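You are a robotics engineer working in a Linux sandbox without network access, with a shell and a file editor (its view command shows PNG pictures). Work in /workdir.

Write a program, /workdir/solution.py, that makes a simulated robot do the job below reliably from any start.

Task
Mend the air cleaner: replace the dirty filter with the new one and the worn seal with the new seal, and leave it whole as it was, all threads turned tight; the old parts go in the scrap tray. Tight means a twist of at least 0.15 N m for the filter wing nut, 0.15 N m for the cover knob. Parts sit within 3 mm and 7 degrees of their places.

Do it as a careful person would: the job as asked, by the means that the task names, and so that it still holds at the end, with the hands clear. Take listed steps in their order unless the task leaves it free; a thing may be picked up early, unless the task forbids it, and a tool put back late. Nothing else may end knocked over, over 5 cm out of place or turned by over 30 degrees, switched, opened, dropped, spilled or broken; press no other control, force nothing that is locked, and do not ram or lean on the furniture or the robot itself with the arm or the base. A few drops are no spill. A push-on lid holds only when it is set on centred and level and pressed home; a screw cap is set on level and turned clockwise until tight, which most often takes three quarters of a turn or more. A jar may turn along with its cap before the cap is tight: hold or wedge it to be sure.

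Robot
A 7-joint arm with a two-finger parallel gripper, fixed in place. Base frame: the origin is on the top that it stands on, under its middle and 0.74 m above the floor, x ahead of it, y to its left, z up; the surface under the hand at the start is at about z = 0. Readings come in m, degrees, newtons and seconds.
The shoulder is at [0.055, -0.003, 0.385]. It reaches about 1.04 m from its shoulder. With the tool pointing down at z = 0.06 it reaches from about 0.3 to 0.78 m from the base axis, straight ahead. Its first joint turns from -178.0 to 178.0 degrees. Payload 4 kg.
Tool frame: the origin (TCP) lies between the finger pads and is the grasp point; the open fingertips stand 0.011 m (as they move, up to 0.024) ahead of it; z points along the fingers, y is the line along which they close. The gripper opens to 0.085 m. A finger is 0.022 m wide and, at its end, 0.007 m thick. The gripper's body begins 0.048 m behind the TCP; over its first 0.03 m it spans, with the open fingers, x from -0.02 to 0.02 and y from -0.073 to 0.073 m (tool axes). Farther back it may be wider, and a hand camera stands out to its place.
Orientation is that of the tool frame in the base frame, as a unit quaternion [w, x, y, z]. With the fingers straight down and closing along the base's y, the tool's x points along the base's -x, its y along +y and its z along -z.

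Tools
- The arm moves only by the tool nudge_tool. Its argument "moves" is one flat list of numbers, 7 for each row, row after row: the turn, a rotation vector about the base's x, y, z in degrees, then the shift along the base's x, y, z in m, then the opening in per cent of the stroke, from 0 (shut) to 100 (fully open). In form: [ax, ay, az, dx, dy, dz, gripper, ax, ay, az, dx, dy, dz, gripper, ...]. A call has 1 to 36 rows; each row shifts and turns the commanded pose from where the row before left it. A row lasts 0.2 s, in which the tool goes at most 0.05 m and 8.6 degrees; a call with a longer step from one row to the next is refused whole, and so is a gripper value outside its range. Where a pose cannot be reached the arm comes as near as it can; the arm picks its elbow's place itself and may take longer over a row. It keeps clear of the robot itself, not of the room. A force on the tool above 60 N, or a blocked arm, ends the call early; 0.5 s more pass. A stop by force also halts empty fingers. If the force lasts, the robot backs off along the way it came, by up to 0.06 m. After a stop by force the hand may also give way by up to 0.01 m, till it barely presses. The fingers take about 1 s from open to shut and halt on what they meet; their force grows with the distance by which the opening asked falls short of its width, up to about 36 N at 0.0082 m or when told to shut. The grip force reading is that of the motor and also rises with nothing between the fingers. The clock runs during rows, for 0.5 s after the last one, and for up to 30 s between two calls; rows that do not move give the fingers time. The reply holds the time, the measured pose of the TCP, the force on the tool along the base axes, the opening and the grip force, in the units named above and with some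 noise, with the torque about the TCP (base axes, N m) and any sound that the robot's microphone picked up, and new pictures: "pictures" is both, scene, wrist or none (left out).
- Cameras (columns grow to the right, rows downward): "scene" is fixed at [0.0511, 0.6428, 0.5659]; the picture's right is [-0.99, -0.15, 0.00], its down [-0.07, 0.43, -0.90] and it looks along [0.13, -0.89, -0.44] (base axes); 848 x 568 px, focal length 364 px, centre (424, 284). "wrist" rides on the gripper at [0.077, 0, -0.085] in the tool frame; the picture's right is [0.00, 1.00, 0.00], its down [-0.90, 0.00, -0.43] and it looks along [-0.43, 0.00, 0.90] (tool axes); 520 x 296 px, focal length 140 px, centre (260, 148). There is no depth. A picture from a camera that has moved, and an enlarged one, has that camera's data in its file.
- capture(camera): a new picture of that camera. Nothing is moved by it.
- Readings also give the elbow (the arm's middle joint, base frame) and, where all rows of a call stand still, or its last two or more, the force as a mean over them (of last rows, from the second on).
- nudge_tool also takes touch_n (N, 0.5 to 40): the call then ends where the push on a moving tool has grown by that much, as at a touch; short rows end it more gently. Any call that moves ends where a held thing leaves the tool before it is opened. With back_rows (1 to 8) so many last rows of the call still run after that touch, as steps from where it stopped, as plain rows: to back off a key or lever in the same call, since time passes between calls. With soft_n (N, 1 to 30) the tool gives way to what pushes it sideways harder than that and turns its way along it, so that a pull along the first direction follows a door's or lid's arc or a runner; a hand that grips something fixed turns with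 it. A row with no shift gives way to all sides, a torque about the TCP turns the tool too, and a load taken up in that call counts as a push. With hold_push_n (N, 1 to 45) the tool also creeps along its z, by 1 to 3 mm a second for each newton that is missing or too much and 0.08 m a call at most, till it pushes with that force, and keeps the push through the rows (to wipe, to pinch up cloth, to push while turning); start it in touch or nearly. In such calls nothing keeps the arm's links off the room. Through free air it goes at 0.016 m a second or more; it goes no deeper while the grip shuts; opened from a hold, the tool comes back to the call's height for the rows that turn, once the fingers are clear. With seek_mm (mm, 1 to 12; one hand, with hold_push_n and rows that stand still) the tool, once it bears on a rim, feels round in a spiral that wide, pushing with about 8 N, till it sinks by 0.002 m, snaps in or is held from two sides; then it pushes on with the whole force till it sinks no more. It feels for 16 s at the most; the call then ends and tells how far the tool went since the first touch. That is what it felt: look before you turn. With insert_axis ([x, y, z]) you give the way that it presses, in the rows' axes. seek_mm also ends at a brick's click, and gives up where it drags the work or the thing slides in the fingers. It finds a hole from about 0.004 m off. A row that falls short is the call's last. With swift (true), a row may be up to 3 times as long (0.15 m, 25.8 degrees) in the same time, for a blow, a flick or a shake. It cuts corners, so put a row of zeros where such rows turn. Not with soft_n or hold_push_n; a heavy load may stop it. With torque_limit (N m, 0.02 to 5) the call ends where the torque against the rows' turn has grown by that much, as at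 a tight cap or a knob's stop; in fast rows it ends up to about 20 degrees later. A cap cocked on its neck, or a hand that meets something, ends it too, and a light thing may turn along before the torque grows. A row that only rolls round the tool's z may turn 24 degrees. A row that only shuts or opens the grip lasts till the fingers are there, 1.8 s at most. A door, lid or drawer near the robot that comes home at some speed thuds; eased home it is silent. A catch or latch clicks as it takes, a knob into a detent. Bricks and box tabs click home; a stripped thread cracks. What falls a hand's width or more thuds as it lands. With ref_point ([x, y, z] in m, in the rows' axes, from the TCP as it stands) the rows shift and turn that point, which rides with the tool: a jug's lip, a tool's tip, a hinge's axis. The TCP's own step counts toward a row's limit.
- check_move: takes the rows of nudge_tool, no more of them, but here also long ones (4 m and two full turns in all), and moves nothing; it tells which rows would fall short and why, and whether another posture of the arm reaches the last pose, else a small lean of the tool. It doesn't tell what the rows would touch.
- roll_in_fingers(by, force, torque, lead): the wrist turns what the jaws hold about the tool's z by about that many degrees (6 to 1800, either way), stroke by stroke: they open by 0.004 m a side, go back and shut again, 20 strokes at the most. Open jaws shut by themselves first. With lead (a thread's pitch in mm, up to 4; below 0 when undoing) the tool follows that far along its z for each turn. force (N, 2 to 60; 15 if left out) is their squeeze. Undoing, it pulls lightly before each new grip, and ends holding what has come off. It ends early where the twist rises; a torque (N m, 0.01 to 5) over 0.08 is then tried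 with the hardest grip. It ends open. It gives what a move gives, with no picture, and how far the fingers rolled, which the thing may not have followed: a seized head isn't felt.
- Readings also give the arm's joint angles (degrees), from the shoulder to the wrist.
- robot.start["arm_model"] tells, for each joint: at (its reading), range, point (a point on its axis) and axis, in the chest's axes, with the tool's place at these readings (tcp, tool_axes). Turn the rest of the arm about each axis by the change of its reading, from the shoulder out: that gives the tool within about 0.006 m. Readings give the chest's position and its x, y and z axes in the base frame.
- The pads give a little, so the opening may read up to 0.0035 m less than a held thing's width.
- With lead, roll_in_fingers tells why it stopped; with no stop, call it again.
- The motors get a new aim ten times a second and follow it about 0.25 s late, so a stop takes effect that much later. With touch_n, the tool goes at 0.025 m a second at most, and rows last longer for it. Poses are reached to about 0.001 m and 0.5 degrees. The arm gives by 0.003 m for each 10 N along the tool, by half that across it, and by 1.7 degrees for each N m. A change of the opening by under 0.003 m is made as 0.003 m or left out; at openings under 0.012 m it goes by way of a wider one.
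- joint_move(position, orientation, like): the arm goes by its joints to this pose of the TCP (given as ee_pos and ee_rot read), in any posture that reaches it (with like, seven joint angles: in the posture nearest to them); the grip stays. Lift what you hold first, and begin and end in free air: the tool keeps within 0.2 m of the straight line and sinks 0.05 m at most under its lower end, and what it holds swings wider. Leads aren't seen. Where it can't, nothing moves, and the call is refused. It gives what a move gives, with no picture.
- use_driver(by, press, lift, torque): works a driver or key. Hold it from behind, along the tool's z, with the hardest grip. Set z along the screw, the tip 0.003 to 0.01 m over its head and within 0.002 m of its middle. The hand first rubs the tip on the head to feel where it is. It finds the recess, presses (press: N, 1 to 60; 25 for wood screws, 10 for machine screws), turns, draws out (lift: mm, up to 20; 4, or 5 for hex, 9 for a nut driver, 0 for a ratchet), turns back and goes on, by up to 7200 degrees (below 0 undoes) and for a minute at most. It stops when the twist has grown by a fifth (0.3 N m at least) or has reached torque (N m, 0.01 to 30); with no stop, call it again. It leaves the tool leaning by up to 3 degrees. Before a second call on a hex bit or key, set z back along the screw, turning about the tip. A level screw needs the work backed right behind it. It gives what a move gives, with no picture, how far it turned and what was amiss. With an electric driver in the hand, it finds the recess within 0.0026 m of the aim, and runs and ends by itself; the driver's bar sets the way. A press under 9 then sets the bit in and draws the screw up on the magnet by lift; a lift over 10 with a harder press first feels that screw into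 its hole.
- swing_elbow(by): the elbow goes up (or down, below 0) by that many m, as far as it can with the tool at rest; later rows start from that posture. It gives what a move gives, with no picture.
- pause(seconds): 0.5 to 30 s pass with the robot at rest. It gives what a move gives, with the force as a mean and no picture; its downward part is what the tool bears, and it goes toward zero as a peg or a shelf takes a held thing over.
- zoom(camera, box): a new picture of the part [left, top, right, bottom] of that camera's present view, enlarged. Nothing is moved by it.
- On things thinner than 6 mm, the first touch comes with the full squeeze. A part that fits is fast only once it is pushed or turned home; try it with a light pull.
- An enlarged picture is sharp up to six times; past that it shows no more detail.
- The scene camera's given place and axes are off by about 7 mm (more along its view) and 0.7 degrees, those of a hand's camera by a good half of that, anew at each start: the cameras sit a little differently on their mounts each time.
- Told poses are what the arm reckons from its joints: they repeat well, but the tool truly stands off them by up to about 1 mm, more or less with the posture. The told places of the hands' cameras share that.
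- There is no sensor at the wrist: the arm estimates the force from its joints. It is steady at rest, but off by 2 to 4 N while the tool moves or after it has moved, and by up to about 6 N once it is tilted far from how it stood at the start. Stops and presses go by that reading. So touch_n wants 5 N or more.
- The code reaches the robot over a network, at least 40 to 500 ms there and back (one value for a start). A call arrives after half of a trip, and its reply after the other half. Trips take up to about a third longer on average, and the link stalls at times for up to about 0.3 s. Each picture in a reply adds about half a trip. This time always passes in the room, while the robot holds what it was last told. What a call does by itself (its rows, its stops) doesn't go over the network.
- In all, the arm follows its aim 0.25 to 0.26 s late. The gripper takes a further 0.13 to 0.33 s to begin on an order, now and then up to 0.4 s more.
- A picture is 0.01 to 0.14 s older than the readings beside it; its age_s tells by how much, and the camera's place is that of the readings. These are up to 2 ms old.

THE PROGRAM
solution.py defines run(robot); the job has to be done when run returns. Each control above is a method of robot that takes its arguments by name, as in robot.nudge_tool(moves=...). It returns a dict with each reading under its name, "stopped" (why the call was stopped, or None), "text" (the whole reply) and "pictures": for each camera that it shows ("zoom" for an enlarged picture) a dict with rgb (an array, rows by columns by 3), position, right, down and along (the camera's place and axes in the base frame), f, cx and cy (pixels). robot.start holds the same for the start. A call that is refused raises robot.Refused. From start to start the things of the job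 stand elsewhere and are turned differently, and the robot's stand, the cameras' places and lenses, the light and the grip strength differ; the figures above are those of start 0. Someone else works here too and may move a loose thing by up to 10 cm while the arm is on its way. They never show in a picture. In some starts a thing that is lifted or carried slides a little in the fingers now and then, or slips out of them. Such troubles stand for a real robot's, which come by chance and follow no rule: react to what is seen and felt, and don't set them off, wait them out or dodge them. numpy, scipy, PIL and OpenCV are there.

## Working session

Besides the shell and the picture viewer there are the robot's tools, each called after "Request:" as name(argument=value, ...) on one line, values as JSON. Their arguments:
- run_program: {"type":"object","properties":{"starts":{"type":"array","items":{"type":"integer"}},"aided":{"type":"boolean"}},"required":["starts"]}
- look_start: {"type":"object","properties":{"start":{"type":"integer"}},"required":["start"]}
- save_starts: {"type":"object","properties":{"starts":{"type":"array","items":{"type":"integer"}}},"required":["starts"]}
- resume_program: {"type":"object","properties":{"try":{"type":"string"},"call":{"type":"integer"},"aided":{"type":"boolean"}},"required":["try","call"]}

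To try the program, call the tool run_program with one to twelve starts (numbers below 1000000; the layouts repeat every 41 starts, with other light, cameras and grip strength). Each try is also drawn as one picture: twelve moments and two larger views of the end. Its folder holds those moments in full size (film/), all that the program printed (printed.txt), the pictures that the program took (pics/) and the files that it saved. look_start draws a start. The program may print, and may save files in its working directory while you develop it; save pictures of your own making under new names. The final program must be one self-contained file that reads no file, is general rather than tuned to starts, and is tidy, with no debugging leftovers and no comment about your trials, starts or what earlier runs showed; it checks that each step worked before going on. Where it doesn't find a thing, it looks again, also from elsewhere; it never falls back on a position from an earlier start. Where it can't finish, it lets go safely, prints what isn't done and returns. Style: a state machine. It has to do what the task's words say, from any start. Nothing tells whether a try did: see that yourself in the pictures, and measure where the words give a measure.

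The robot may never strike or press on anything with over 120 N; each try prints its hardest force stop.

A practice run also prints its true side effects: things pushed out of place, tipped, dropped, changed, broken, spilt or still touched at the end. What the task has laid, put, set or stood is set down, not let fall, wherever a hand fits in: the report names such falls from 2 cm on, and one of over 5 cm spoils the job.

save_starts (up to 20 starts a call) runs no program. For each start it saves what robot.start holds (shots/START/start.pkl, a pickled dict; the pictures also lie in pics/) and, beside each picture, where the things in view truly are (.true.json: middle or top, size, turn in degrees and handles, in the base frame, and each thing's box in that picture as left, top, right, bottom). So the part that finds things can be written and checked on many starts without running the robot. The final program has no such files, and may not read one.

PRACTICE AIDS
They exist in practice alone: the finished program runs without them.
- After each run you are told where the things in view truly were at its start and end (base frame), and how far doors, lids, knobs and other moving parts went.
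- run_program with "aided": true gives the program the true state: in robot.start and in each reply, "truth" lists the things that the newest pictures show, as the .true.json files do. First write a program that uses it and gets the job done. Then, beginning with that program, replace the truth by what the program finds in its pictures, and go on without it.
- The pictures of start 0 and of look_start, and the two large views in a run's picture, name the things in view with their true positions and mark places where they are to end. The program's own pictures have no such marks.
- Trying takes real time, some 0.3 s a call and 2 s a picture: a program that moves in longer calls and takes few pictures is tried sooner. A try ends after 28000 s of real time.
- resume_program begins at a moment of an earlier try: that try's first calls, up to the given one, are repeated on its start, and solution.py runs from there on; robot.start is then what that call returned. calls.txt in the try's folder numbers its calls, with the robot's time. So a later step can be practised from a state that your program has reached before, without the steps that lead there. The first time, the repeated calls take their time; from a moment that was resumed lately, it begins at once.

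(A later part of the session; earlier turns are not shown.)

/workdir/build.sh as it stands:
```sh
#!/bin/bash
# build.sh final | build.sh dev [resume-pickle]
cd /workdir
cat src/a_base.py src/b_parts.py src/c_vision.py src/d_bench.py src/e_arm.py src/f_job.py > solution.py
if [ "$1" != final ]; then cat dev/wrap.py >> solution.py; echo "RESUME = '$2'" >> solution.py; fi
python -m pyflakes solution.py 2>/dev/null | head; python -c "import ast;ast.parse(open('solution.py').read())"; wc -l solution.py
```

Request:
run_program(starts=[2071,2072,2073,2074,2076,2077,2078,2079,2080,2081,2082,2083], aided=true)

```text
start 2071: the program ran to its end; ended at 73 s after 42 calls; force stops 0; side effects: none; picture: runs/074_start2071/film.png
truly, at the start (base frame, m): air cleaner base middle [0.51, -0.206, 0.069], turned 14.0 degrees; new seal middle [0.852, -0.313, 0.005], turned 166.0 degrees; new filter middle [0.614, -0.322, 0.024], turned 71.0 degrees; air cleaner cover middle [0.51, -0.206, 0.079], turned 14.0 degrees; cover knob middle [0.51, -0.206, 0.139], turned 14.0 degrees; scrap tray top [0.361, -0.05, 0.004], turned -45.0 degrees; air cleaner leaflet middle [0.671, 0.01, 0.133], turned -54.0 degrees; scrap tray middle [0.361, -0.05, 0.015], turned -45.0 degrees
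truly, at the end (base frame, m): air cleaner base middle [0.51, -0.206, 0.069], turned 14.0 degrees; new seal middle [0.852, -0.313, 0.005], turned 166.0 degrees; new filter middle [0.614, -0.322, 0.024], turned 71.0 degrees; air cleaner cover middle [0.51, -0.206, 0.079], turned 14.0 degrees; cover knob middle [0.51, -0.206, 0.139], turned 14.0 degrees; scrap tray top [0.361, -0.05, 0.004], turned -45.0 degrees
s e1 f e0 s0.92 f0.83 t72
The air cleaner is mended.

start 2072: the program ran to its end; ended at 66 s after 43 calls; force stops 0; side effects: none; picture: runs/074_start2072/film.png
truly, at the start (base frame, m): air cleaner base middle [0.589, -0.191, 0.069], turned -40.0 degrees; new seal middle [0.748, -0.429, 0.005], turned 10.0 degrees; new filter middle [0.429, -0.279, 0.024], turned 99.0 degrees; air cleaner cover middle [0.589, -0.191, 0.079], turned -40.0 degrees; cover knob middle [0.589, -0.191, 0.139], turned -40.0 degrees; scrap tray top [0.361, -0.05, 0.004], turned -45.0 degrees; scrap tray middle [0.361, -0.05, 0.015], turned -45.0 degrees
truly, at the end (base frame, m): air cleaner base middle [0.589, -0.191, 0.069], turned -40.0 degrees; new seal middle [0.748, -0.429, 0.005], turned 10.0 degrees; new filter middle [0.429, -0.279, 0.024], turned 99.0 degrees; air cleaner cover middle [0.589, -0.191, 0.079], turned -40.0 degrees; cover knob middle [0.589, -0.191, 0.139], turned -40.0 degrees; scrap tray top [0.361, -0.05, 0.004], turned -45.0 degrees
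s e0 f e0 s0.95 f0.87 t65
The air cleaner is mended.

start 2073: the program ran to its end; ended at 75 s after 43 calls; force stops 0; side effects: none; picture: runs/074_start2073/film.png
truly, at the start (base frame, m): air cleaner base middle [0.186, -0.471, 0.069], turned -104.0 degrees; new seal middle [0.178, -0.676, 0.005], turned 39.0 degrees; new filter middle [0.002, -0.682, 0.024], turned 126.0 degrees; air cleaner cover middle [0.186, -0.471, 0.079], turned -104.0 degrees; cover knob middle [0.186, -0.471, 0.139], turned -104.0 degrees; scrap tray top [0.22, -0.19, 0.004], turned -90.0 degrees
truly, at the end (base frame, m): air cleaner base middle [0.186, -0.471, 0.069], turned -104.0 degrees; new seal middle [0.178, -0.676, 0.005], turned 39.0 degrees; new filter middle [0.002, -0.682, 0.024], turned 126.0 degrees; air cleaner cover middle [0.186, -0.471, 0.079], turned -104.0 degrees; cover knob middle [0.186, -0.471, 0.139], turned -104.0 degrees; scrap tray top [0.22, -0.19, 0.004], turned -90.0 degrees
s e2 f e2 s0.95 f0.88 t73
The air cleaner is mended.

start 2074: the program ran to its end; ended at 68 s after 43 calls; force stops 0; side effects: none; picture: runs/074_start2074/film.png
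truly, at the start (base frame, m): air cleaner base middle [0.472, 0.413, 0.069], turned 10.0 degrees; new seal middle [0.476, 0.71, 0.005], turned -163.0 degrees; new filter middle [0.648, 0.592, 0.024], turned 145.0 degrees; air cleaner cover middle [0.472, 0.413, 0.079], turned 10.0 degrees; cover knob middle [0.472, 0.413, 0.139], turned 10.0 degrees; scrap tray top [0.191, 0.29, 0.004], turned 45.0 degrees; air cleaner leaflet middle [0.131, 0.727, 0.133], turned 48.0 degrees; scrap tray middle [0.191, 0.29, 0.015], turned 45.0 degrees
truly, at the end (base frame, m): air cleaner base middle [0.472, 0.413, 0.069], turned 10.0 degrees; new seal middle [0.476, 0.71, 0.005], turned -163.0 degrees; new filter middle [0.648, 0.592, 0.024], turned 145.0 degrees; air cleaner cover middle [0.472, 0.413, 0.079], turned 10.0 degrees; cover knob middle [0.472, 0.413, 0.139], turned 10.0 degrees; scrap tray top [0.191, 0.29, 0.004], turned 45.0 degrees
s e2 f e2 s0.88 f0.86 t67
The air cleaner is mended.

start 2076: the program ran to its end; ended at 72 s after 46 calls; force stops 0; side effects: none; picture: runs/074_start2076/film.png
truly, at the start (base frame, m): air cleaner base middle [0.533, -0.116, 0.069], turned 152.0 degrees; new seal middle [0.221, -0.39, 0.005], turned -141.0 degrees; new filter middle [0.429, -0.283, 0.024], turned -54.0 degrees; air cleaner cover middle [0.533, -0.116, 0.079], turned 152.0 degrees; cover knob middle [0.533, -0.116, 0.139], turned 152.0 degrees; scrap tray top [0.81, -0.22, 0.004], turned 180.0 degrees; air cleaner leaflet middle [0.612, -0.528, 0.133], turned 173.0 degrees
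truly, at the end (base frame, m): air cleaner base middle [0.533, -0.116, 0.069], turned 152.0 degrees; new seal middle [0.221, -0.39, 0.005], turned -141.0 degrees; new filter middle [0.429, -0.283, 0.024], turned -54.0 degrees; air cleaner cover middle [0.533, -0.116, 0.079], turned 152.0 degrees; cover knob middle [0.533, -0.116, 0.139], turned 152.0 degrees; scrap tray top [0.81, -0.22, 0.004], turned 180.0 degrees
s e1 f e1 s0.92 f0.89 t71
The air cleaner is mended.

start 2077: the program ran to its end; ended at 58 s after 40 calls; force stops 0; side effects: none; picture: runs/074_start2077/film.png
truly, at the start (base frame, m): air cleaner base middle [0.529, -0.28, 0.069], turned -68.0 degrees; new seal middle [0.632, -0.565, 0.005], turned 131.0 degrees; new filter middle [0.633, -0.453, 0.024], turned 38.0 degrees; air cleaner cover middle [0.529, -0.28, 0.079], turned -68.0 degrees; cover knob middle [0.529, -0.28, 0.139], turned -68.0 degrees; scrap tray top [0.396, -0.085, 0.004], turned -45.0 degrees; air cleaner leaflet middle [0.673, -0.089, 0.133], turned -47.0 degrees; scrap tray middle [0.396, -0.085, 0.015], turned -45.0 degrees
truly, at the end (base frame, m): air cleaner base middle [0.529, -0.28, 0.069], turned -68.0 degrees; new seal middle [0.632, -0.565, 0.005], turned 131.0 degrees; new filter middle [0.633, -0.453, 0.024], turned 38.0 degrees; air cleaner cover middle [0.529, -0.28, 0.079], turned -68.0 degrees; cover knob middle [0.529, -0.28, 0.139], turned -68.0 degrees; scrap tray top [0.396, -0.085, 0.004], turned -45.0 degrees
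s e3 f e2 s0.88 f0.74 t58
The air cleaner is mended.

start 2078: the program ran to its end; ended at 63 s after 46 calls; force stops 0; side effects: none; picture: runs/074_start2078/film.png
truly, at the start (base frame, m): air cleaner base middle [0.402, 0.075, 0.069], turned 14.0 degrees; new seal middle [0.465, 0.309, 0.005], turned -147.0 degrees; new filter middle [0.711, 0.336, 0.024], turned -44.0 degrees; air cleaner cover middle [0.402, 0.075, 0.079], turned 14.0 degrees; cover knob middle [0.402, 0.075, 0.139], turned 14.0 degrees; scrap tray top [0.19, 0.22, 0.004], turned 0.0 degrees; air cleaner leaflet middle [0.506, 0.537, 0.133], turned 3.0 degrees; scrap tray middle [0.19, 0.22, 0.015], turned 0.0 degrees
truly, at the end (base frame, m): air cleaner base middle [0.402, 0.075, 0.069], turned 14.0 degrees; new seal middle [0.465, 0.309, 0.005], turned -147.0 degrees; new filter middle [0.711, 0.336, 0.024], turned -44.0 degrees; air cleaner cover middle [0.402, 0.075, 0.079], turned 14.0 degrees; cover knob middle [0.402, 0.075, 0.139], turned 14.0 degrees; scrap tray top [0.19, 0.22, 0.004], turned 0.0 degrees; air cleaner leaflet middle [0.506, 0.537, 0.133], turned 3.0 degrees
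s e1 f e2 s0.99 f0.88 t63
The air cleaner is mended.

start 2079: the program ran to its end; ended at 58 s after 41 calls; force stops 0; side effects: none; picture: runs/074_start2079/film.png
truly, at the start (base frame, m): air cleaner base middle [0.661, 0.048, 0.069], turned 158.0 degrees; new seal middle [0.518, -0.124, 0.005], turned -124.0 degrees; new filter middle [0.402, -0.193, 0.024], turned 46.0 degrees; air cleaner cover middle [0.661, 0.048, 0.079], turned 158.0 degrees; cover knob middle [0.661, 0.048, 0.139], turned 158.0 degrees; scrap tray top [0.86, -0.17, 0.004], turned 180.0 degrees
truly, at the end (base frame, m): air cleaner base middle [0.661, 0.048, 0.069], turned 158.0 degrees; new seal middle [0.518, -0.124, 0.005], turned -124.0 degrees; new filter middle [0.402, -0.193, 0.024], turned 46.0 degrees; air cleaner cover middle [0.661, 0.048, 0.079], turned 158.0 degrees; cover knob middle [0.661, 0.048, 0.139], turned 158.0 degrees; scrap tray top [0.86, -0.17, 0.004], turned 180.0 degrees; air cleaner leaflet middle [0.56, -0.457, 0.133], turned -178.0 degrees
s e1 f e1 s0.97 f0.88 t58
The air cleaner is mended.

start 2080: the program ran to its end; ended at 82 s after 47 calls; force stops 0; side effects: none; picture: runs/074_start2080/film.png
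truly, at the start (base frame, m): air cleaner base middle [0.324, 0.188, 0.069], turned -105.0 degrees; new seal middle [0.314, -0.068, 0.005], turned -76.0 degrees; new filter middle [0.241, -0.252, 0.024], turned 50.0 degrees; air cleaner cover middle [0.324, 0.188, 0.079], turned -105.0 degrees; cover knob middle [0.324, 0.188, 0.139], turned -105.0 degrees; scrap tray top [0.587, 0.276, 0.004], turned -135.0 degrees; scrap tray middle [0.587, 0.276, 0.015], turned -135.0 degrees
truly, at the end (base frame, m): air cleaner base middle [0.324, 0.188, 0.069], turned -105.0 degrees; new seal middle [0.314, -0.068, 0.005], turned -76.0 degrees; new filter middle [0.241, -0.252, 0.024], turned 50.0 degrees; air cleaner cover middle [0.324, 0.188, 0.079], turned -105.0 degrees; cover knob middle [0.324, 0.188, 0.139], turned -105.0 degrees; scrap tray top [0.587, 0.276, 0.004], turned -135.0 degrees
s e2 f e2 s0.95 f0.00 f0.00 f0.99 t80
The air cleaner is mended.

start 2081: the program ran to its end; ended at 69 s after 42 calls; force stops 0; side effects: none; picture: runs/074_start2081/film.png
truly, at the start (base frame, m): air cleaner base middle [0.109, 0.602, 0.069], turned -178.0 degrees; new seal middle [0.167, 0.252, 0.005], turned 44.0 degrees; new filter middle [0.301, 0.367, 0.024], turned -130.0 degrees; air cleaner cover middle [0.109, 0.602, 0.079], turned -178.0 degrees; cover knob middle [0.109, 0.602, 0.139], turned -178.0 degrees; scrap tray top [0.22, 0.81, 0.004], turned -90.0 degrees
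truly, at the end (base frame, m): air cleaner base middle [0.109, 0.602, 0.069], turned -178.0 degrees; new seal middle [0.167, 0.252, 0.005], turned 44.0 degrees; new filter middle [0.301, 0.367, 0.024], turned -130.0 degrees; air cleaner cover middle [0.109, 0.602, 0.079], turned -178.0 degrees; cover knob middle [0.109, 0.602, 0.139], turned -178.0 degrees; scrap tray top [0.22, 0.81, 0.004], turned -90.0 degrees
s e1 f e0 s0.84 f0.65 t68
The air cleaner is mended.

start 2082: the program ran to its end; ended at 72 s after 42 calls; force stops 0; side effects: none; picture: runs/074_start2082/film.png
truly, at the start (base frame, m): air cleaner base middle [0.439, -0.365, 0.069], turned -49.0 degrees; new seal middle [0.547, -0.457, 0.005], turned -133.0 degrees; new filter middle [0.647, -0.344, 0.024], turned -93.0 degrees; air cleaner cover middle [0.439, -0.365, 0.079], turned -49.0 degrees; cover knob middle [0.439, -0.365, 0.139], turned -49.0 degrees; scrap tray top [0.361, -0.05, 0.004], turned -45.0 degrees; scrap tray middle [0.361, -0.05, 0.015], turned -45.0 degrees
truly, at the end (base frame, m): air cleaner base middle [0.439, -0.365, 0.069], turned -49.0 degrees; new seal middle [0.547, -0.457, 0.005], turned -133.0 degrees; new filter middle [0.647, -0.344, 0.024], turned -93.0 degrees; air cleaner cover middle [0.439, -0.365, 0.079], turned -49.0 degrees; cover knob middle [0.439, -0.365, 0.139], turned -49.0 degrees; scrap tray top [0.361, -0.05, 0.004], turned -45.0 degrees; air cleaner leaflet middle [0.614, -0.006, 0.133], turned -40.0 degrees
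s e2 f e2 s0.92 f0.74 t71
The air cleaner is mended.

start 2083: the program ran to its end; ended at 75 s after 42 calls; force stops 0; side effects: none; picture: runs/074_start2083/film.png
truly, at the start (base frame, m): air cleaner base middle [0.532, -0.236, 0.069], turned -58.0 degrees; new seal middle [0.653, -0.405, 0.005], turned 38.0 degrees; new filter middle [0.485, -0.447, 0.024], turned -156.0 degrees; air cleaner cover middle [0.532, -0.236, 0.079], turned -58.0 degrees; cover knob middle [0.532, -0.236, 0.139], turned -58.0 degrees; scrap tray top [0.29, -0.05, 0.004], turned -45.0 degrees
truly, at the end (base frame, m): air cleaner base middle [0.532, -0.236, 0.069], turned -58.0 degrees; new seal middle [0.653, -0.405, 0.005], turned 38.0 degrees; new filter middle [0.485, -0.447, 0.024], turned -156.0 degrees; air cleaner cover middle [0.532, -0.236, 0.079], turned -58.0 degrees; cover knob middle [0.532, -0.236, 0.139], turned -58.0 degrees; scrap tray top [0.29, -0.05, 0.004], turned -45.0 degrees
s e1 f e2 s0.88 f0.79 t74
The air cleaner is mended.
```

Request:
run_program(starts=[2084,2085,2087,2089,2090,2050], aided=true)

```text
start 2084: the program ran to its end; ended at 63 s after 43 calls; force stops 0; side effects: none; picture: runs/075_start2084/film.png
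truly, at the start (base frame, m): air cleaner base middle [0.469, -0.266, 0.069], turned 15.0 degrees; new seal middle [0.7, -0.306, 0.005], turned -33.0 degrees; new filter middle [0.557, -0.452, 0.024], turned 128.0 degrees; air cleaner cover middle [0.469, -0.266, 0.079], turned 15.0 degrees; cover knob middle [0.469, -0.266, 0.139], turned 15.0 degrees; scrap tray top [0.325, -0.014, 0.004], turned -45.0 degrees
truly, at the end (base frame, m): air cleaner base middle [0.469, -0.266, 0.069], turned 15.0 degrees; new seal middle [0.7, -0.306, 0.005], turned -33.0 degrees; new filter middle [0.557, -0.452, 0.024], turned 128.0 degrees; air cleaner cover middle [0.469, -0.266, 0.079], turned 15.0 degrees; cover knob middle [0.469, -0.266, 0.139], turned 15.0 degrees; scrap tray top [0.325, -0.014, 0.004], turned -45.0 degrees
s e2 f e1 s0.92 f0.81 t62
The air cleaner is mended.

start 2085: the program ran to its end; ended at 58 s after 40 calls; force stops 0; side effects: none; picture: runs/075_start2085/film.png
truly, at the start (base frame, m): air cleaner base middle [0.468, -0.274, 0.069], turned -31.0 degrees; new seal middle [0.59, -0.527, 0.005], turned -178.0 degrees; new filter middle [0.605, -0.382, 0.024], turned -143.0 degrees; air cleaner cover middle [0.468, -0.274, 0.079], turned -31.0 degrees; cover knob middle [0.468, -0.274, 0.139], turned -31.0 degrees; scrap tray top [0.325, -0.085, 0.004], turned -45.0 degrees
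truly, at the end (base frame, m): air cleaner base middle [0.468, -0.274, 0.069], turned -31.0 degrees; new seal middle [0.59, -0.527, 0.005], turned -178.0 degrees; new filter middle [0.605, -0.382, 0.024], turned -143.0 degrees; air cleaner cover middle [0.468, -0.274, 0.079], turned -31.0 degrees; cover knob middle [0.468, -0.274, 0.139], turned -31.0 degrees; scrap tray top [0.325, -0.085, 0.004], turned -45.0 degrees; air cleaner leaflet middle [0.751, -0.155, 0.133], turned -39.0 degrees
s e0 f e1 s0.93 f0.78 t58
The air cleaner is mended.

start 2087: the program ran to its end; ended at 54 s after 39 calls; force stops 0; side effects: none; picture: runs/075_start2087/film.png
truly, at the start (base frame, m): air cleaner base middle [0.402, -0.27, 0.069], turned 3.0 degrees; new seal middle [0.666, -0.476, 0.005], turned -13.0 degrees; new filter middle [0.707, -0.354, 0.024], turned -78.0 degrees; air cleaner cover middle [0.402, -0.27, 0.079], turned 3.0 degrees; cover knob middle [0.402, -0.27, 0.139], turned 3.0 degrees; scrap tray top [0.29, -0.049, 0.004], turned -45.0 degrees
truly, at the end (base frame, m): air cleaner base middle [0.402, -0.27, 0.069], turned 3.0 degrees; new seal middle [0.666, -0.476, 0.005], turned -13.0 degrees; new filter middle [0.707, -0.354, 0.024], turned -78.0 degrees; air cleaner cover middle [0.402, -0.27, 0.079], turned 3.0 degrees; cover knob middle [0.402, -0.27, 0.139], turned 3.0 degrees; scrap tray top [0.29, -0.049, 0.004], turned -45.0 degrees; air cleaner leaflet middle [0.707, -0.034, 0.133], turned -55.0 degrees
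s e1 f e1 s0.92 f0.91 t54
The air cleaner is mended.

start 2089: the program ran to its end; ended at 72 s after 42 calls; force stops 0; side effects: none; picture: runs/075_start2089/film.png
truly, at the start (base frame, m): air cleaner base middle [0.513, -0.196, 0.069], turned -85.0 degrees; new seal middle [0.646, -0.291, 0.005], turned 168.0 degrees; new filter middle [0.42, -0.423, 0.024], turned -81.0 degrees; air cleaner cover middle [0.513, -0.196, 0.079], turned -85.0 degrees; cover knob middle [0.513, -0.196, 0.139], turned -85.0 degrees; scrap tray top [0.325, -0.014, 0.004], turned -45.0 degrees; scrap tray middle [0.325, -0.014, 0.015], turned -45.0 degrees
truly, at the end (base frame, m): air cleaner base middle [0.513, -0.196, 0.069], turned -85.0 degrees; new seal middle [0.646, -0.291, 0.005], turned 168.0 degrees; new filter middle [0.42, -0.423, 0.024], turned -81.0 degrees; air cleaner cover middle [0.513, -0.196, 0.079], turned -85.0 degrees; cover knob middle [0.513, -0.196, 0.139], turned -85.0 degrees; scrap tray top [0.325, -0.014, 0.004], turned -45.0 degrees
s e1 f e1 s0.90 f0.79 t71
The air cleaner is mended.

start 2090: the program ran to its end; ended at 59 s after 44 calls; force stops 0; side effects: none; picture: runs/075_start2090/film.png
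truly, at the start (base frame, m): air cleaner base middle [0.496, -0.276, 0.069], turned 19.0 degrees; new seal middle [0.619, -0.502, 0.005], turned -87.0 degrees; new filter middle [0.649, -0.386, 0.024], turned 169.0 degrees; air cleaner cover middle [0.496, -0.276, 0.079], turned 19.0 degrees; cover knob middle [0.496, -0.276, 0.139], turned 19.0 degrees; scrap tray top [0.361, -0.05, 0.004], turned -45.0 degrees
truly, at the end (base frame, m): air cleaner base middle [0.496, -0.276, 0.069], turned 19.0 degrees; new seal middle [0.619, -0.502, 0.005], turned -87.0 degrees; new filter middle [0.649, -0.386, 0.024], turned 169.0 degrees; air cleaner cover middle [0.496, -0.276, 0.079], turned 19.0 degrees; cover knob middle [0.496, -0.276, 0.139], turned 19.0 degrees; scrap tray top [0.361, -0.05, 0.004], turned -45.0 degrees
s e1 f e2 s0.95 f0.76 t59
The air cleaner is mended.

start 2050: the program ran to its end; ended at 63 s after 40 calls; force stops 0; side effects: none; picture: runs/075_start2050/film.png
truly, at the start (base frame, m): air cleaner base middle [0.548, -0.338, 0.069], turned -85.0 degrees; new seal middle [0.861, -0.509, 0.005], turned -123.0 degrees; new filter middle [0.816, -0.404, 0.024], turned -158.0 degrees; air cleaner cover middle [0.548, -0.338, 0.079], turned -85.0 degrees; cover knob middle [0.548, -0.338, 0.139], turned -85.0 degrees; scrap tray top [0.396, -0.085, 0.004], turned -45.0 degrees; air cleaner leaflet middle [0.776, -0.094, 0.133], turned -52.0 degrees; scrap tray middle [0.396, -0.085, 0.015], turned -45.0 degrees
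truly, at the end (base frame, m): air cleaner base middle [0.548, -0.338, 0.069], turned -85.0 degrees; new seal middle [0.861, -0.509, 0.005], turned -123.0 degrees; new filter middle [0.816, -0.404, 0.024], turned -158.0 degrees; air cleaner cover middle [0.548, -0.338, 0.079], turned -85.0 degrees; cover knob middle [0.548, -0.338, 0.139], turned -85.0 degrees; scrap tray top [0.396, -0.085, 0.004], turned -45.0 degrees; air cleaner leaflet middle [0.776, -0.094, 0.133], turned -52.0 degrees
s e2 f e1 s0.86 f0.96 t62
The air cleaner is mended.
```

```bash
cd /workdir; ls runs/074_start2080/pics/*.png | head -40; python tile.py view/a.jpg 4 480 $(ls runs/074_start2080/pics/*.png | tail -n 20); grep -n "def likelihood" -A32 src/d_bench.py
```

```text
runs/074_start2080/pics/000_scene.png
runs/074_start2080/pics/000_wrist.png
runs/074_start2080/pics/005_wrist.png
runs/074_start2080/pics/006_scene.png
runs/074_start2080/pics/008_wrist.png
runs/074_start2080/pics/011_wrist.png
runs/074_start2080/pics/013_wrist.png
runs/074_start2080/pics/016_wrist.png
runs/074_start2080/pics/021_zoom.png
runs/074_start2080/pics/024_zoom.png
runs/074_start2080/pics/028_zoom.png
runs/074_start2080/pics/033_zoom.png
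runs/074_start2080/pics/038_zoom.png
runs/074_start2080/pics/044_wrist.png
runs/074_start2080/pics/045_zoom.png
runs/074_start2080/pics/049_wrist.png
runs/074_start2080/pics/050_zoom.png
runs/074_start2080/pics/052_wrist.png
runs/074_start2080/pics/053_zoom.png
runs/074_start2080/pics/058_wrist.png
runs/074_start2080/pics/059_zoom.png
166:    def likelihood(self, part, views, near=None):
167-        """A grid, and how likely the part is on each cell: by its colour and the bare bench around it."""
168-        step = max(0.0025, part.radius / 8)
169-        grid = Grid((0.25, 0), (0.9, 1.05), step) if near is None else Grid(near, 0.25, step)
170-        cells, whole_cleaner = self.grid.pixels(grid.points()), part is PAN or part in self.stack
171-        support = part.seat if whole_cleaner else 0.0
172-        others = self.parts((part, PAN) if whole_cleaner else (part,))
173-        score = agreed([contrast(view.without(others), view.coloured_like(part) * (view.dark() if part.dark else 1),
174-                                 part, grid, support) for view in views])
175-        reach = Grid((0, 0), 0.16, 0.01).distance((0, 0)) - (PLATE_RADIUS if whole_cleaner else part.radius)
176-        around, _ = mean_over((reach > 0.015) & (reach < 0.05), self.known(), np.ones_like(self.bare))
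177-        score *= 0.4 + 0.6 * ramp(sample(around, cells), 0.2, 0.7)
178-        if self.tray is not None and not whole_cleaner:
179-            others = self.solids((part,))
180-            strays = [contrast(view.without(others), 1 - view.bench_top(), part, grid, 0) for view in views]
181-            score += np.maximum(agreed(strays), 0) * sample(self.bare, cells)
182-        return grid, np.where(abs(grid.distance(SHOULDER) - 0.58) < 0.46, score, -1)
183-
184-    def spot(self, part, views):
185-        """The most likely place of a part, and its score."""
186-        grid, score = self.likelihood(part, views)
187-        return grid.best(score)
188-
189-    def parking(self, part, near, rejected=()):
190-        """Places to set a part aside, best first: near a point, with room all round and out of the way."""
191-        cells = self.grid.points()
192-        room = ndimage.distance_transform_edt(self.bare) * self.grid.step
193-        for solid in self.solids((part,)):
194-            room = np.minimum(room, solid.beside(cells))
195-        for other, pose in self.loose.items():
196-            if other in (NEW_SEAL, NEW_FILTER) and part is COVER:
197-                lane = Pose(pose.p, rot_z(bearing(pose.p))) @ Pose(np.array([-0.08, 0, 0]))
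198-                room = np.minimum(room, Solid(lane, 0, half=(0.08, 0.02)).beside(cells))
```

View /workdir/view/a.jpg

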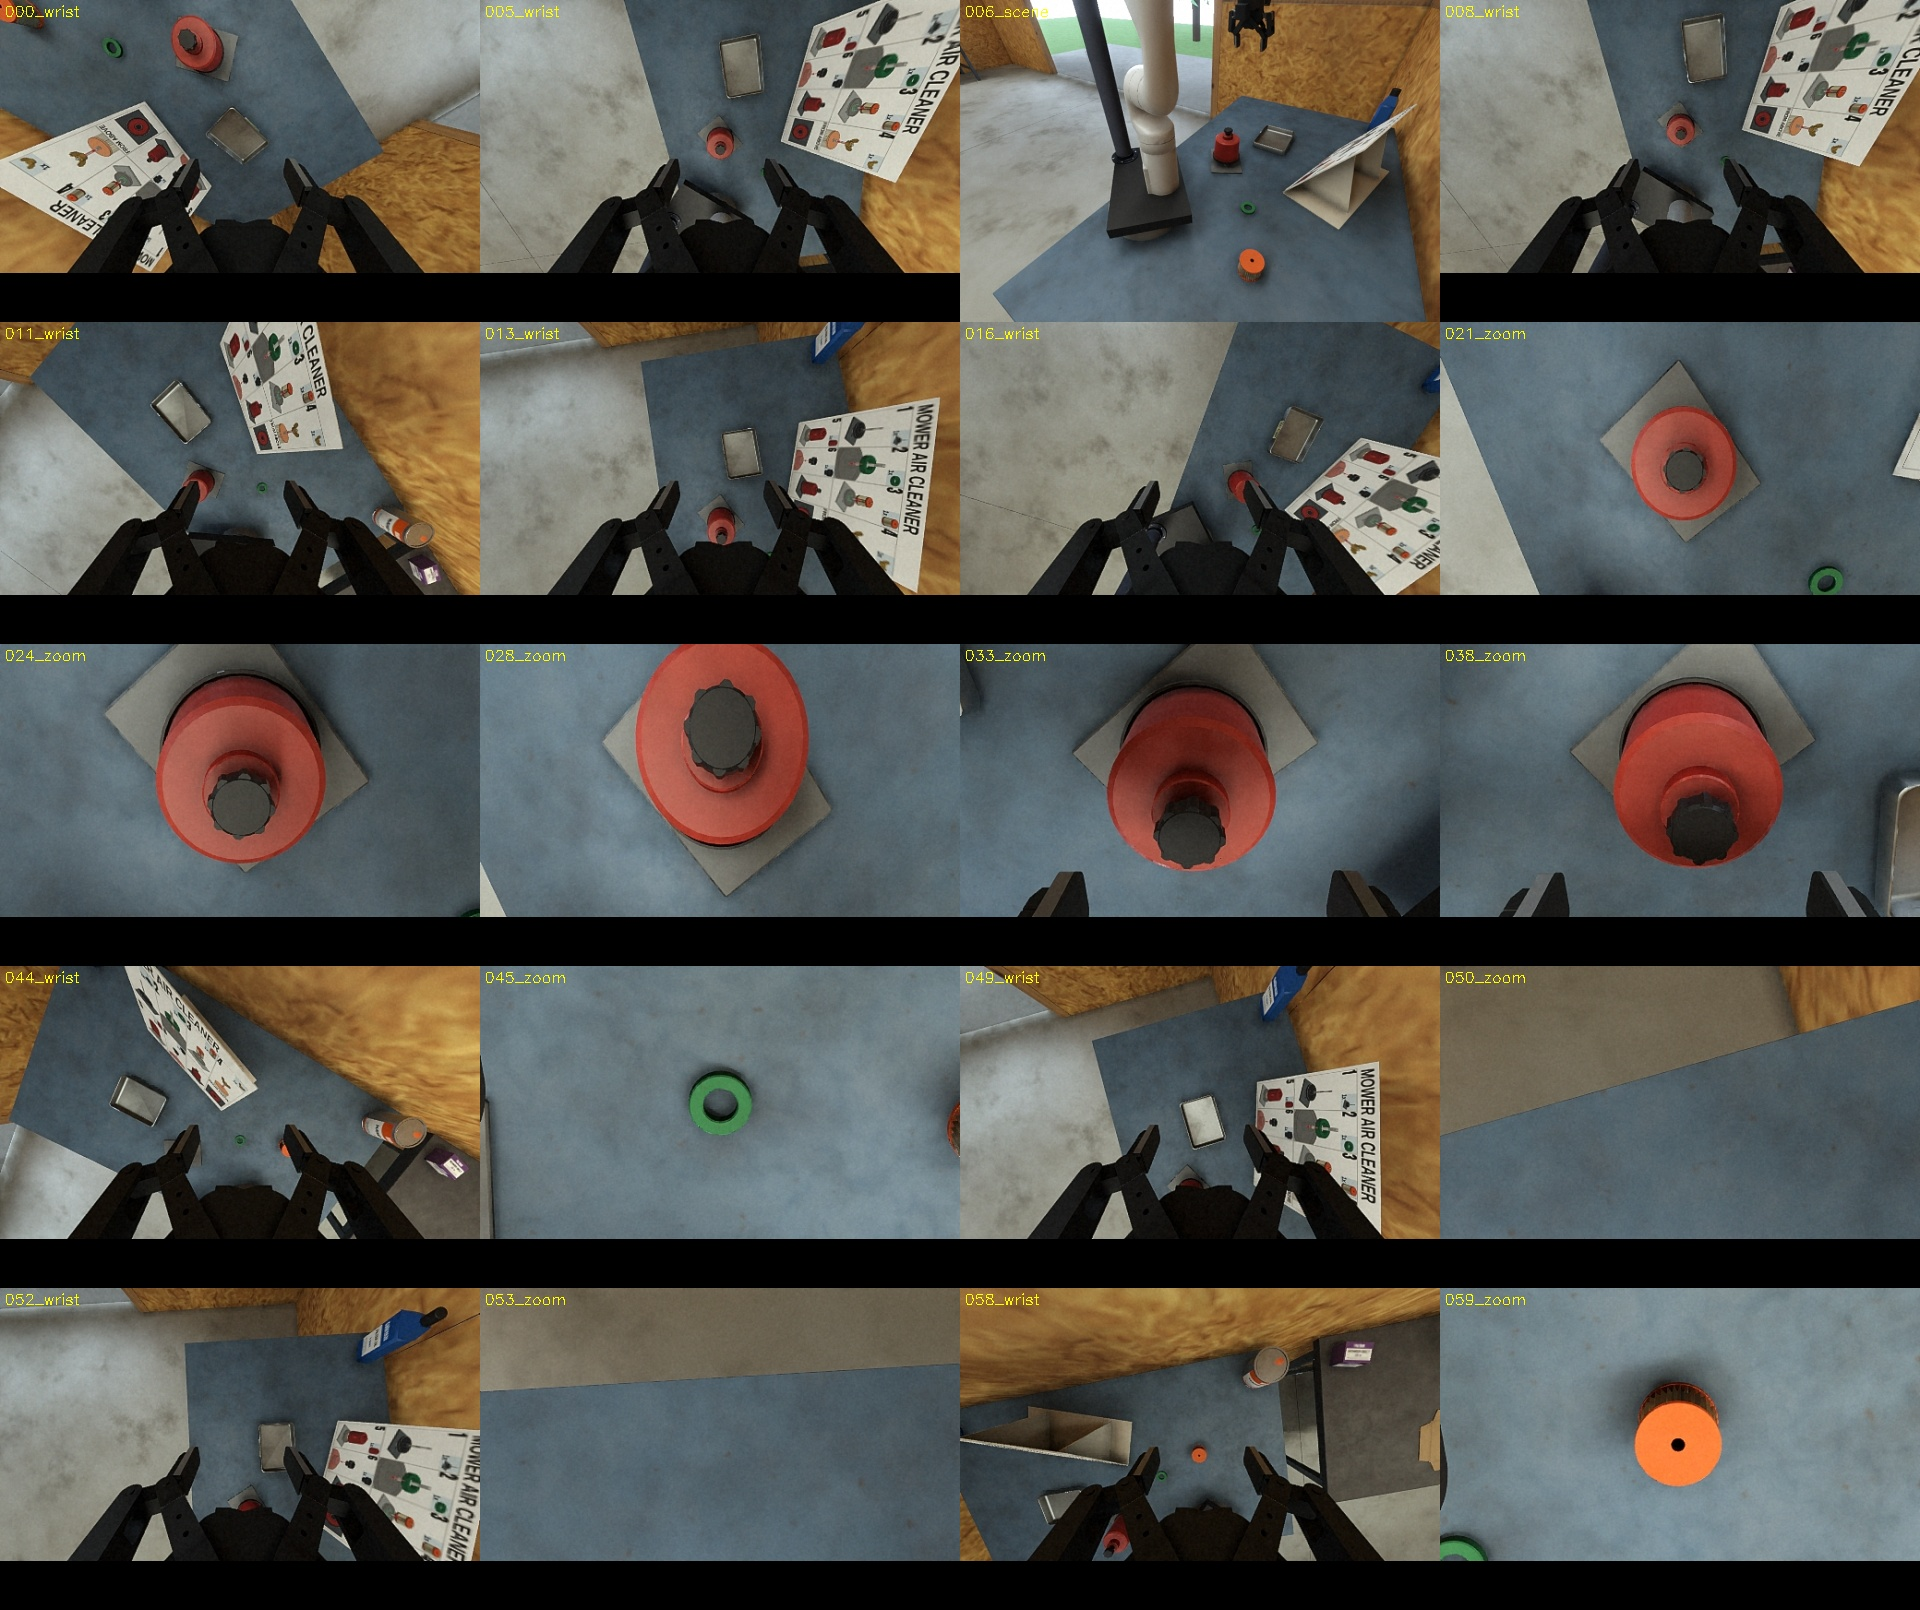

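```bash
cd /workdir; ./build.sh final; md5sum solution.py; cp -r src dev/src_v10; cp solution.py dev/final_v10.py
```

```text
2078 solution.py
374da0fb14ea2998b07758ab3dd604a7  solution.py
```

Request:
run_program(starts=[369,378,379,380,381,382,383,384,385,386,387,388])

```text
start 369: the program ran to its end; ended at 1347 s after 572 calls; force stops 0; side effects: none; picture: runs/076_start369/film.png
truly, at the start (base frame, m): air cleaner base middle [0.548, -0.338, 0.069], turned -85.0 degrees; new seal middle [0.861, -0.509, 0.005], turned -123.0 degrees; new filter middle [0.816, -0.404, 0.024], turned -158.0 degrees; air cleaner cover middle [0.548, -0.338, 0.079], turned -85.0 degrees; cover knob middle [0.548, -0.338, 0.139], turned -85.0 degrees; scrap tray top [0.396, -0.085, 0.004], turned -45.0 degrees; scrap tray middle [0.396, -0.085, 0.015], turned -45.0 degrees; air cleaner leaflet middle [0.776, -0.094, 0.133], turned -52.0 degrees
truly, at the end (base frame, m): air cleaner base middle [0.546, -0.338, 0.069], turned -85.0 degrees; air cleaner cover middle [0.545, -0.339, 0.079], turned -85.0 degrees; cover knob middle [0.546, -0.338, 0.139], turned 51.0 degrees; dirty filter middle [0.427, -0.115, 0.028], turned -82.0 degrees; worn seal middle [0.376, -0.066, 0.009], turned -136.0 degrees; scrap tray top [0.396, -0.085, 0.004], turned -45.0 degrees; scrap tray middle [0.396, -0.085, 0.015], turned -45.0 degrees; air cleaner leaflet middle [0.776, -0.094, 0.133], turned -52.0 degrees
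The air cleaner is mended.

start 378: the program ran to its end; ended at 1115 s after 589 calls; force stops 0; side effects: none; picture: runs/076_start378/film.png
truly, at the start (base frame, m): air cleaner base middle [0.459, 0.238, 0.069], turned -87.0 degrees; new seal middle [0.643, 0.224, 0.005], turned 54.0 degrees; new filter middle [0.791, 0.314, 0.024], turned -162.0 degrees; air cleaner cover middle [0.459, 0.238, 0.079], turned -87.0 degrees; cover knob middle [0.459, 0.238, 0.139], turned -87.0 degrees; scrap tray top [0.19, 0.22, 0.004], turned 0.0 degrees
truly, at the end (base frame, m): air cleaner base middle [0.459, 0.238, 0.069], turned -87.0 degrees; air cleaner cover middle [0.459, 0.237, 0.079], turned -87.0 degrees; cover knob middle [0.459, 0.238, 0.139], turned 29.0 degrees; dirty filter middle [0.236, 0.24, 0.028], turned -64.0 degrees; worn seal middle [0.166, 0.22, 0.009], turned -99.0 degrees; scrap tray top [0.19, 0.22, 0.004], turned 0.0 degrees; air cleaner leaflet middle [0.417, 0.505, 0.133], turned -19.0 degrees; scrap tray middle [0.19, 0.22, 0.015], turned 0.0 degrees
The air cleaner is mended.

start 379: the program ran to its end; ended at 1171 s after 572 calls; force stops 0; side effects: none; picture: runs/076_start379/film.png
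truly, at the start (base frame, m): air cleaner base middle [0.562, -0.238, 0.069], turned -8.0 degrees; new seal middle [0.65, -0.402, 0.005], turned 178.0 degrees; new filter middle [0.603, -0.53, 0.024], turned 92.0 degrees; air cleaner cover middle [0.562, -0.238, 0.079], turned -8.0 degrees; cover knob middle [0.562, -0.238, 0.139], turned -8.0 degrees; scrap tray top [0.325, -0.085, 0.004], turned -45.0 degrees; air cleaner leaflet middle [0.69, -0.014, 0.133], turned -42.0 degrees; scrap tray middle [0.325, -0.085, 0.015], turned -45.0 degrees
truly, at the end (base frame, m): air cleaner base middle [0.562, -0.238, 0.069], turned -8.0 degrees; air cleaner cover middle [0.561, -0.237, 0.079], turned -9.0 degrees; cover knob middle [0.562, -0.238, 0.139], turned 111.0 degrees; dirty filter middle [0.371, -0.103, 0.028], turned -17.0 degrees; worn seal middle [0.288, -0.084, 0.009], turned 72.0 degrees; scrap tray top [0.325, -0.085, 0.004], turned -45.0 degrees; air cleaner leaflet middle [0.69, -0.014, 0.133], turned -42.0 degrees; scrap tray middle [0.325, -0.085, 0.015], turned -45.0 degrees
The air cleaner is mended.

start 380: the program ran to its end; ended at 1298 s after 609 calls; force stops 0; side effects: none; picture: runs/076_start380/film.png
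truly, at the start (base frame, m): air cleaner base middle [0.595, -0.208, 0.069], turned -41.0 degrees; new seal middle [0.799, -0.355, 0.005], turned -29.0 degrees; new filter middle [0.483, -0.373, 0.024], turned 40.0 degrees; air cleaner cover middle [0.595, -0.208, 0.079], turned -41.0 degrees; cover knob middle [0.595, -0.208, 0.139], turned -41.0 degrees; scrap tray top [0.396, -0.085, 0.004], turned -45.0 degrees; scrap tray middle [0.396, -0.085, 0.015], turned -45.0 degrees; oil bottle middle [0.414, 0.463, 0.109], turned -57.0 degrees; air cleaner leaflet middle [0.764, -0.056, 0.133], turned -57.0 degrees
truly, at the end (base frame, m): air cleaner base middle [0.596, -0.208, 0.069], turned -42.0 degrees; air cleaner cover middle [0.596, -0.208, 0.079], turned -42.0 degrees; cover knob middle [0.596, -0.208, 0.139], turned 122.0 degrees; dirty filter middle [0.363, -0.052, 0.028], turned -29.0 degrees; worn seal middle [0.413, -0.1, 0.009], turned -21.0 degrees; scrap tray top [0.396, -0.085, 0.004], turned -45.0 degrees; air cleaner leaflet middle [0.764, -0.056, 0.133], turned -57.0 degrees; scrap tray middle [0.396, -0.085, 0.015], turned -45.0 degrees
The air cleaner is mended.

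start 381: the program ran to its end; ended at 1249 s after 576 calls; force stops 0; side effects: none; picture: runs/076_start381/film.png
truly, at the start (base frame, m): air cleaner base middle [0.517, -0.158, 0.069], turned -13.0 degrees; new seal middle [0.805, -0.316, 0.005], turned 143.0 degrees; new filter middle [0.678, -0.287, 0.024], turned -162.0 degrees; air cleaner cover middle [0.517, -0.158, 0.079], turned -13.0 degrees; cover knob middle [0.517, -0.158, 0.139], turned -13.0 degrees; scrap tray top [0.325, -0.014, 0.004], turned -45.0 degrees; scrap tray middle [0.325, -0.014, 0.015], turned -45.0 degrees
truly, at the end (base frame, m): air cleaner base middle [0.516, -0.158, 0.069], turned -13.0 degrees; air cleaner cover middle [0.516, -0.158, 0.079], turned -14.0 degrees; cover knob middle [0.516, -0.158, 0.139], turned 121.0 degrees; dirty filter middle [0.37, -0.034, 0.028], turned 15.0 degrees; worn seal middle [0.306, 0.006, 0.009], turned 143.0 degrees; scrap tray top [0.325, -0.014, 0.004], turned -45.0 degrees; scrap tray middle [0.325, -0.014, 0.015], turned -45.0 degrees; air cleaner leaflet middle [0.733, 0.058, 0.133], turned -51.0 degrees
The air cleaner is mended.

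start 382: the program ran to its end; ended at 1194 s after 570 calls; force stops 0; side effects: none; picture: runs/076_start382/film.png
truly, at the start (base frame, m): air cleaner base middle [0.481, -0.261, 0.069], turned -44.0 degrees; new seal middle [0.758, -0.559, 0.005], turned -173.0 degrees; new filter middle [0.663, -0.318, 0.024], turned 69.0 degrees; air cleaner cover middle [0.481, -0.261, 0.079], turned -44.0 degrees; cover knob middle [0.481, -0.261, 0.139], turned -44.0 degrees; scrap tray top [0.361, -0.05, 0.004], turned -45.0 degrees; scrap tray middle [0.361, -0.05, 0.015], turned -45.0 degrees; air cleaner leaflet middle [0.799, -0.093, 0.133], turned -29.0 degrees
truly, at the end (base frame, m): air cleaner base middle [0.481, -0.261, 0.069], turned -44.0 degrees; air cleaner cover middle [0.481, -0.261, 0.079], turned -43.0 degrees; cover knob middle [0.481, -0.261, 0.139], turned 107.0 degrees; dirty filter middle [0.407, -0.066, 0.028], turned -23.0 degrees; worn seal middle [0.323, -0.012, 0.009], turned -60.0 degrees; scrap tray top [0.361, -0.049, 0.004], turned -45.0 degrees; scrap tray middle [0.361, -0.049, 0.015], turned -45.0 degrees
The air cleaner is mended.

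start 383: the program ran to its end; ended at 1176 s after 571 calls; force stops 0; side effects: none; picture: runs/076_start383/film.png
truly, at the start (base frame, m): air cleaner base middle [0.208, 0.575, 0.069], turned -73.0 degrees; new seal middle [0.18, 0.264, 0.005], turned 163.0 degrees; new filter middle [0.321, 0.393, 0.024], turned -129.0 degrees; air cleaner cover middle [0.208, 0.575, 0.079], turned -73.0 degrees; cover knob middle [0.208, 0.575, 0.139], turned -73.0 degrees; scrap tray top [0.22, 0.81, 0.004], turned -90.0 degrees; air cleaner leaflet middle [0.571, 0.59, 0.133], turned -95.0 degrees
truly, at the end (base frame, m): air cleaner base middle [0.208, 0.574, 0.069], turned -73.0 degrees; air cleaner cover middle [0.208, 0.574, 0.079], turned -70.0 degrees; cover knob middle [0.208, 0.574, 0.139], turned 73.0 degrees; dirty filter middle [0.22, 0.767, 0.028], turned -70.0 degrees; worn seal middle [0.22, 0.838, 0.009], turned -54.0 degrees; scrap tray top [0.22, 0.81, 0.004], turned -90.0 degrees; scrap tray middle [0.22, 0.81, 0.015], turned -90.0 degrees; air cleaner leaflet middle [0.571, 0.59, 0.133], turned -95.0 degrees
The air cleaner is mended.

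start 384: the program ran to its end; ended at 1386 s after 637 calls; force stops 0; side effects: none; picture: runs/076_start384/film.png
truly, at the start (base frame, m): air cleaner base middle [0.461, 0.2, 0.069], turned -7.0 degrees; new seal middle [0.737, 0.039, 0.005], turned 6.0 degrees; new filter middle [0.705, 0.166, 0.024], turned -125.0 degrees; air cleaner cover middle [0.461, 0.2, 0.079], turned -7.0 degrees; cover knob middle [0.461, 0.2, 0.139], turned -7.0 degrees; scrap tray top [0.19, 0.22, 0.004], turned 0.0 degrees
truly, at the end (base frame, m): air cleaner base middle [0.461, 0.2, 0.069], turned -7.0 degrees; air cleaner cover middle [0.461, 0.2, 0.079], turned -8.0 degrees; cover knob middle [0.461, 0.2, 0.139], turned 117.0 degrees; dirty filter middle [0.238, 0.24, 0.028], turned 20.0 degrees; worn seal middle [0.167, 0.22, 0.009], turned -33.0 degrees; scrap tray top [0.19, 0.22, 0.004], turned 0.0 degrees; scrap tray middle [0.19, 0.22, 0.015], turned 0.0 degrees; air cleaner leaflet middle [0.382, 0.487, 0.133], turned -18.0 degrees
The air cleaner is mended.

start 385: the program ran to its end; ended at 1084 s after 557 calls; force stops 0; side effects: none; picture: runs/076_start385/film.png
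truly, at the start (base frame, m): air cleaner base middle [0.461, 0.258, 0.069], turned 82.0 degrees; new seal middle [0.61, 0.116, 0.005], turned 134.0 degrees; new filter middle [0.637, 0.317, 0.024], turned -2.0 degrees; air cleaner cover middle [0.461, 0.258, 0.079], turned 82.0 degrees; cover knob middle [0.461, 0.258, 0.139], turned 82.0 degrees; scrap tray top [0.19, 0.22, 0.004], turned 0.0 degrees
truly, at the end (base frame, m): air cleaner base middle [0.461, 0.258, 0.069], turned 82.0 degrees; air cleaner cover middle [0.462, 0.258, 0.079], turned 82.0 degrees; cover knob middle [0.461, 0.258, 0.139], turned -147.0 degrees; dirty filter middle [0.237, 0.24, 0.028], turned 102.0 degrees; worn seal middle [0.167, 0.22, 0.009], turned -127.0 degrees; scrap tray top [0.19, 0.22, 0.004], turned 0.0 degrees; scrap tray middle [0.19, 0.22, 0.015], turned 0.0 degrees; air cleaner leaflet middle [0.502, 0.513, 0.133], turned 1.0 degrees
The air cleaner is mended.

start 386: the program ran to its end; ended at 1122 s after 571 calls; force stops 0; side effects: none; picture: runs/076_start386/film.png
truly, at the start (base frame, m): air cleaner base middle [0.169, -0.408, 0.069], turned -100.0 degrees; new seal middle [0.025, -0.493, 0.005], turned -121.0 degrees; new filter middle [0.213, -0.709, 0.024], turned -43.0 degrees; air cleaner cover middle [0.169, -0.408, 0.079], turned -100.0 degrees; cover knob middle [0.169, -0.408, 0.139], turned -100.0 degrees; scrap tray top [0.22, -0.19, 0.004], turned -90.0 degrees; air cleaner leaflet middle [0.442, -0.483, 0.133], turned -86.0 degrees; scrap tray middle [0.22, -0.19, 0.015], turned -90.0 degrees
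truly, at the end (base frame, m): air cleaner base middle [0.169, -0.409, 0.069], turned -101.0 degrees; air cleaner cover middle [0.169, -0.41, 0.079], turned -106.0 degrees; cover knob middle [0.169, -0.409, 0.139], turned 16.0 degrees; dirty filter middle [0.24, -0.233, 0.028], turned -77.0 degrees; worn seal middle [0.22, -0.163, 0.009], turned -116.0 degrees; scrap tray top [0.22, -0.19, 0.004], turned -90.0 degrees; scrap tray middle [0.22, -0.19, 0.015], turned -90.0 degrees; air cleaner leaflet middle [0.442, -0.483, 0.133], turned -86.0 degrees
The air cleaner is mended.

start 387: the program ran to its end; ended at 1145 s after 570 calls; force stops 0; side effects: none; picture: runs/076_start387/film.png
truly, at the start (base frame, m): air cleaner base middle [0.567, -0.257, 0.069], turned -95.0 degrees; new seal middle [0.712, -0.591, 0.005], turned 127.0 degrees; new filter middle [0.826, -0.41, 0.024], turned 40.0 degrees; air cleaner cover middle [0.567, -0.257, 0.079], turned -95.0 degrees; cover knob middle [0.567, -0.257, 0.139], turned -95.0 degrees; scrap tray top [0.396, -0.085, 0.004], turned -45.0 degrees; scrap tray middle [0.396, -0.085, 0.015], turned -45.0 degrees; air cleaner leaflet middle [0.714, 0.018, 0.133], turned -61.0 degrees
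truly, at the end (base frame, m): air cleaner base middle [0.567, -0.257, 0.069], turned -95.0 degrees; air cleaner cover middle [0.569, -0.256, 0.079], turned -97.0 degrees; cover knob middle [0.567, -0.257, 0.139], turned 18.0 degrees; dirty filter middle [0.427, -0.116, 0.028], turned -101.0 degrees; worn seal middle [0.377, -0.066, 0.009], turned -160.0 degrees; scrap tray top [0.396, -0.085, 0.004], turned -45.0 degrees; scrap tray middle [0.396, -0.085, 0.015], turned -45.0 degrees; air cleaner leaflet middle [0.714, 0.018, 0.133], turned -61.0 degrees
The air cleaner is mended.

start 388: the program ran to its end; ended at 1236 s after 562 calls; force stops 0; side effects: none; picture: runs/076_start388/film.png
truly, at the start (base frame, m): air cleaner base middle [0.463, -0.324, 0.069], turned -93.0 degrees; new seal middle [0.448, -0.537, 0.005], turned 76.0 degrees; new filter middle [0.621, -0.421, 0.024], turned -177.0 degrees; air cleaner cover middle [0.463, -0.324, 0.079], turned -93.0 degrees; cover knob middle [0.463, -0.324, 0.139], turned -93.0 degrees; scrap tray top [0.29, -0.12, 0.004], turned -45.0 degrees; air cleaner leaflet middle [0.642, -0.075, 0.133], turned -59.0 degrees; scrap tray middle [0.29, -0.12, 0.015], turned -45.0 degrees
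truly, at the end (base frame, m): air cleaner base middle [0.463, -0.324, 0.069], turned -93.0 degrees; air cleaner cover middle [0.463, -0.325, 0.079], turned -93.0 degrees; cover knob middle [0.463, -0.324, 0.139], turned 46.0 degrees; dirty filter middle [0.334, -0.137, 0.028], turned -66.0 degrees; worn seal middle [0.257, -0.12, 0.009], turned -11.0 degrees; scrap tray top [0.29, -0.12, 0.004], turned -45.0 degrees; scrap tray middle [0.29, -0.12, 0.015], turned -45.0 degrees; air cleaner leaflet middle [0.642, -0.075, 0.133], turned -59.0 degrees
The air cleaner is mended.
```

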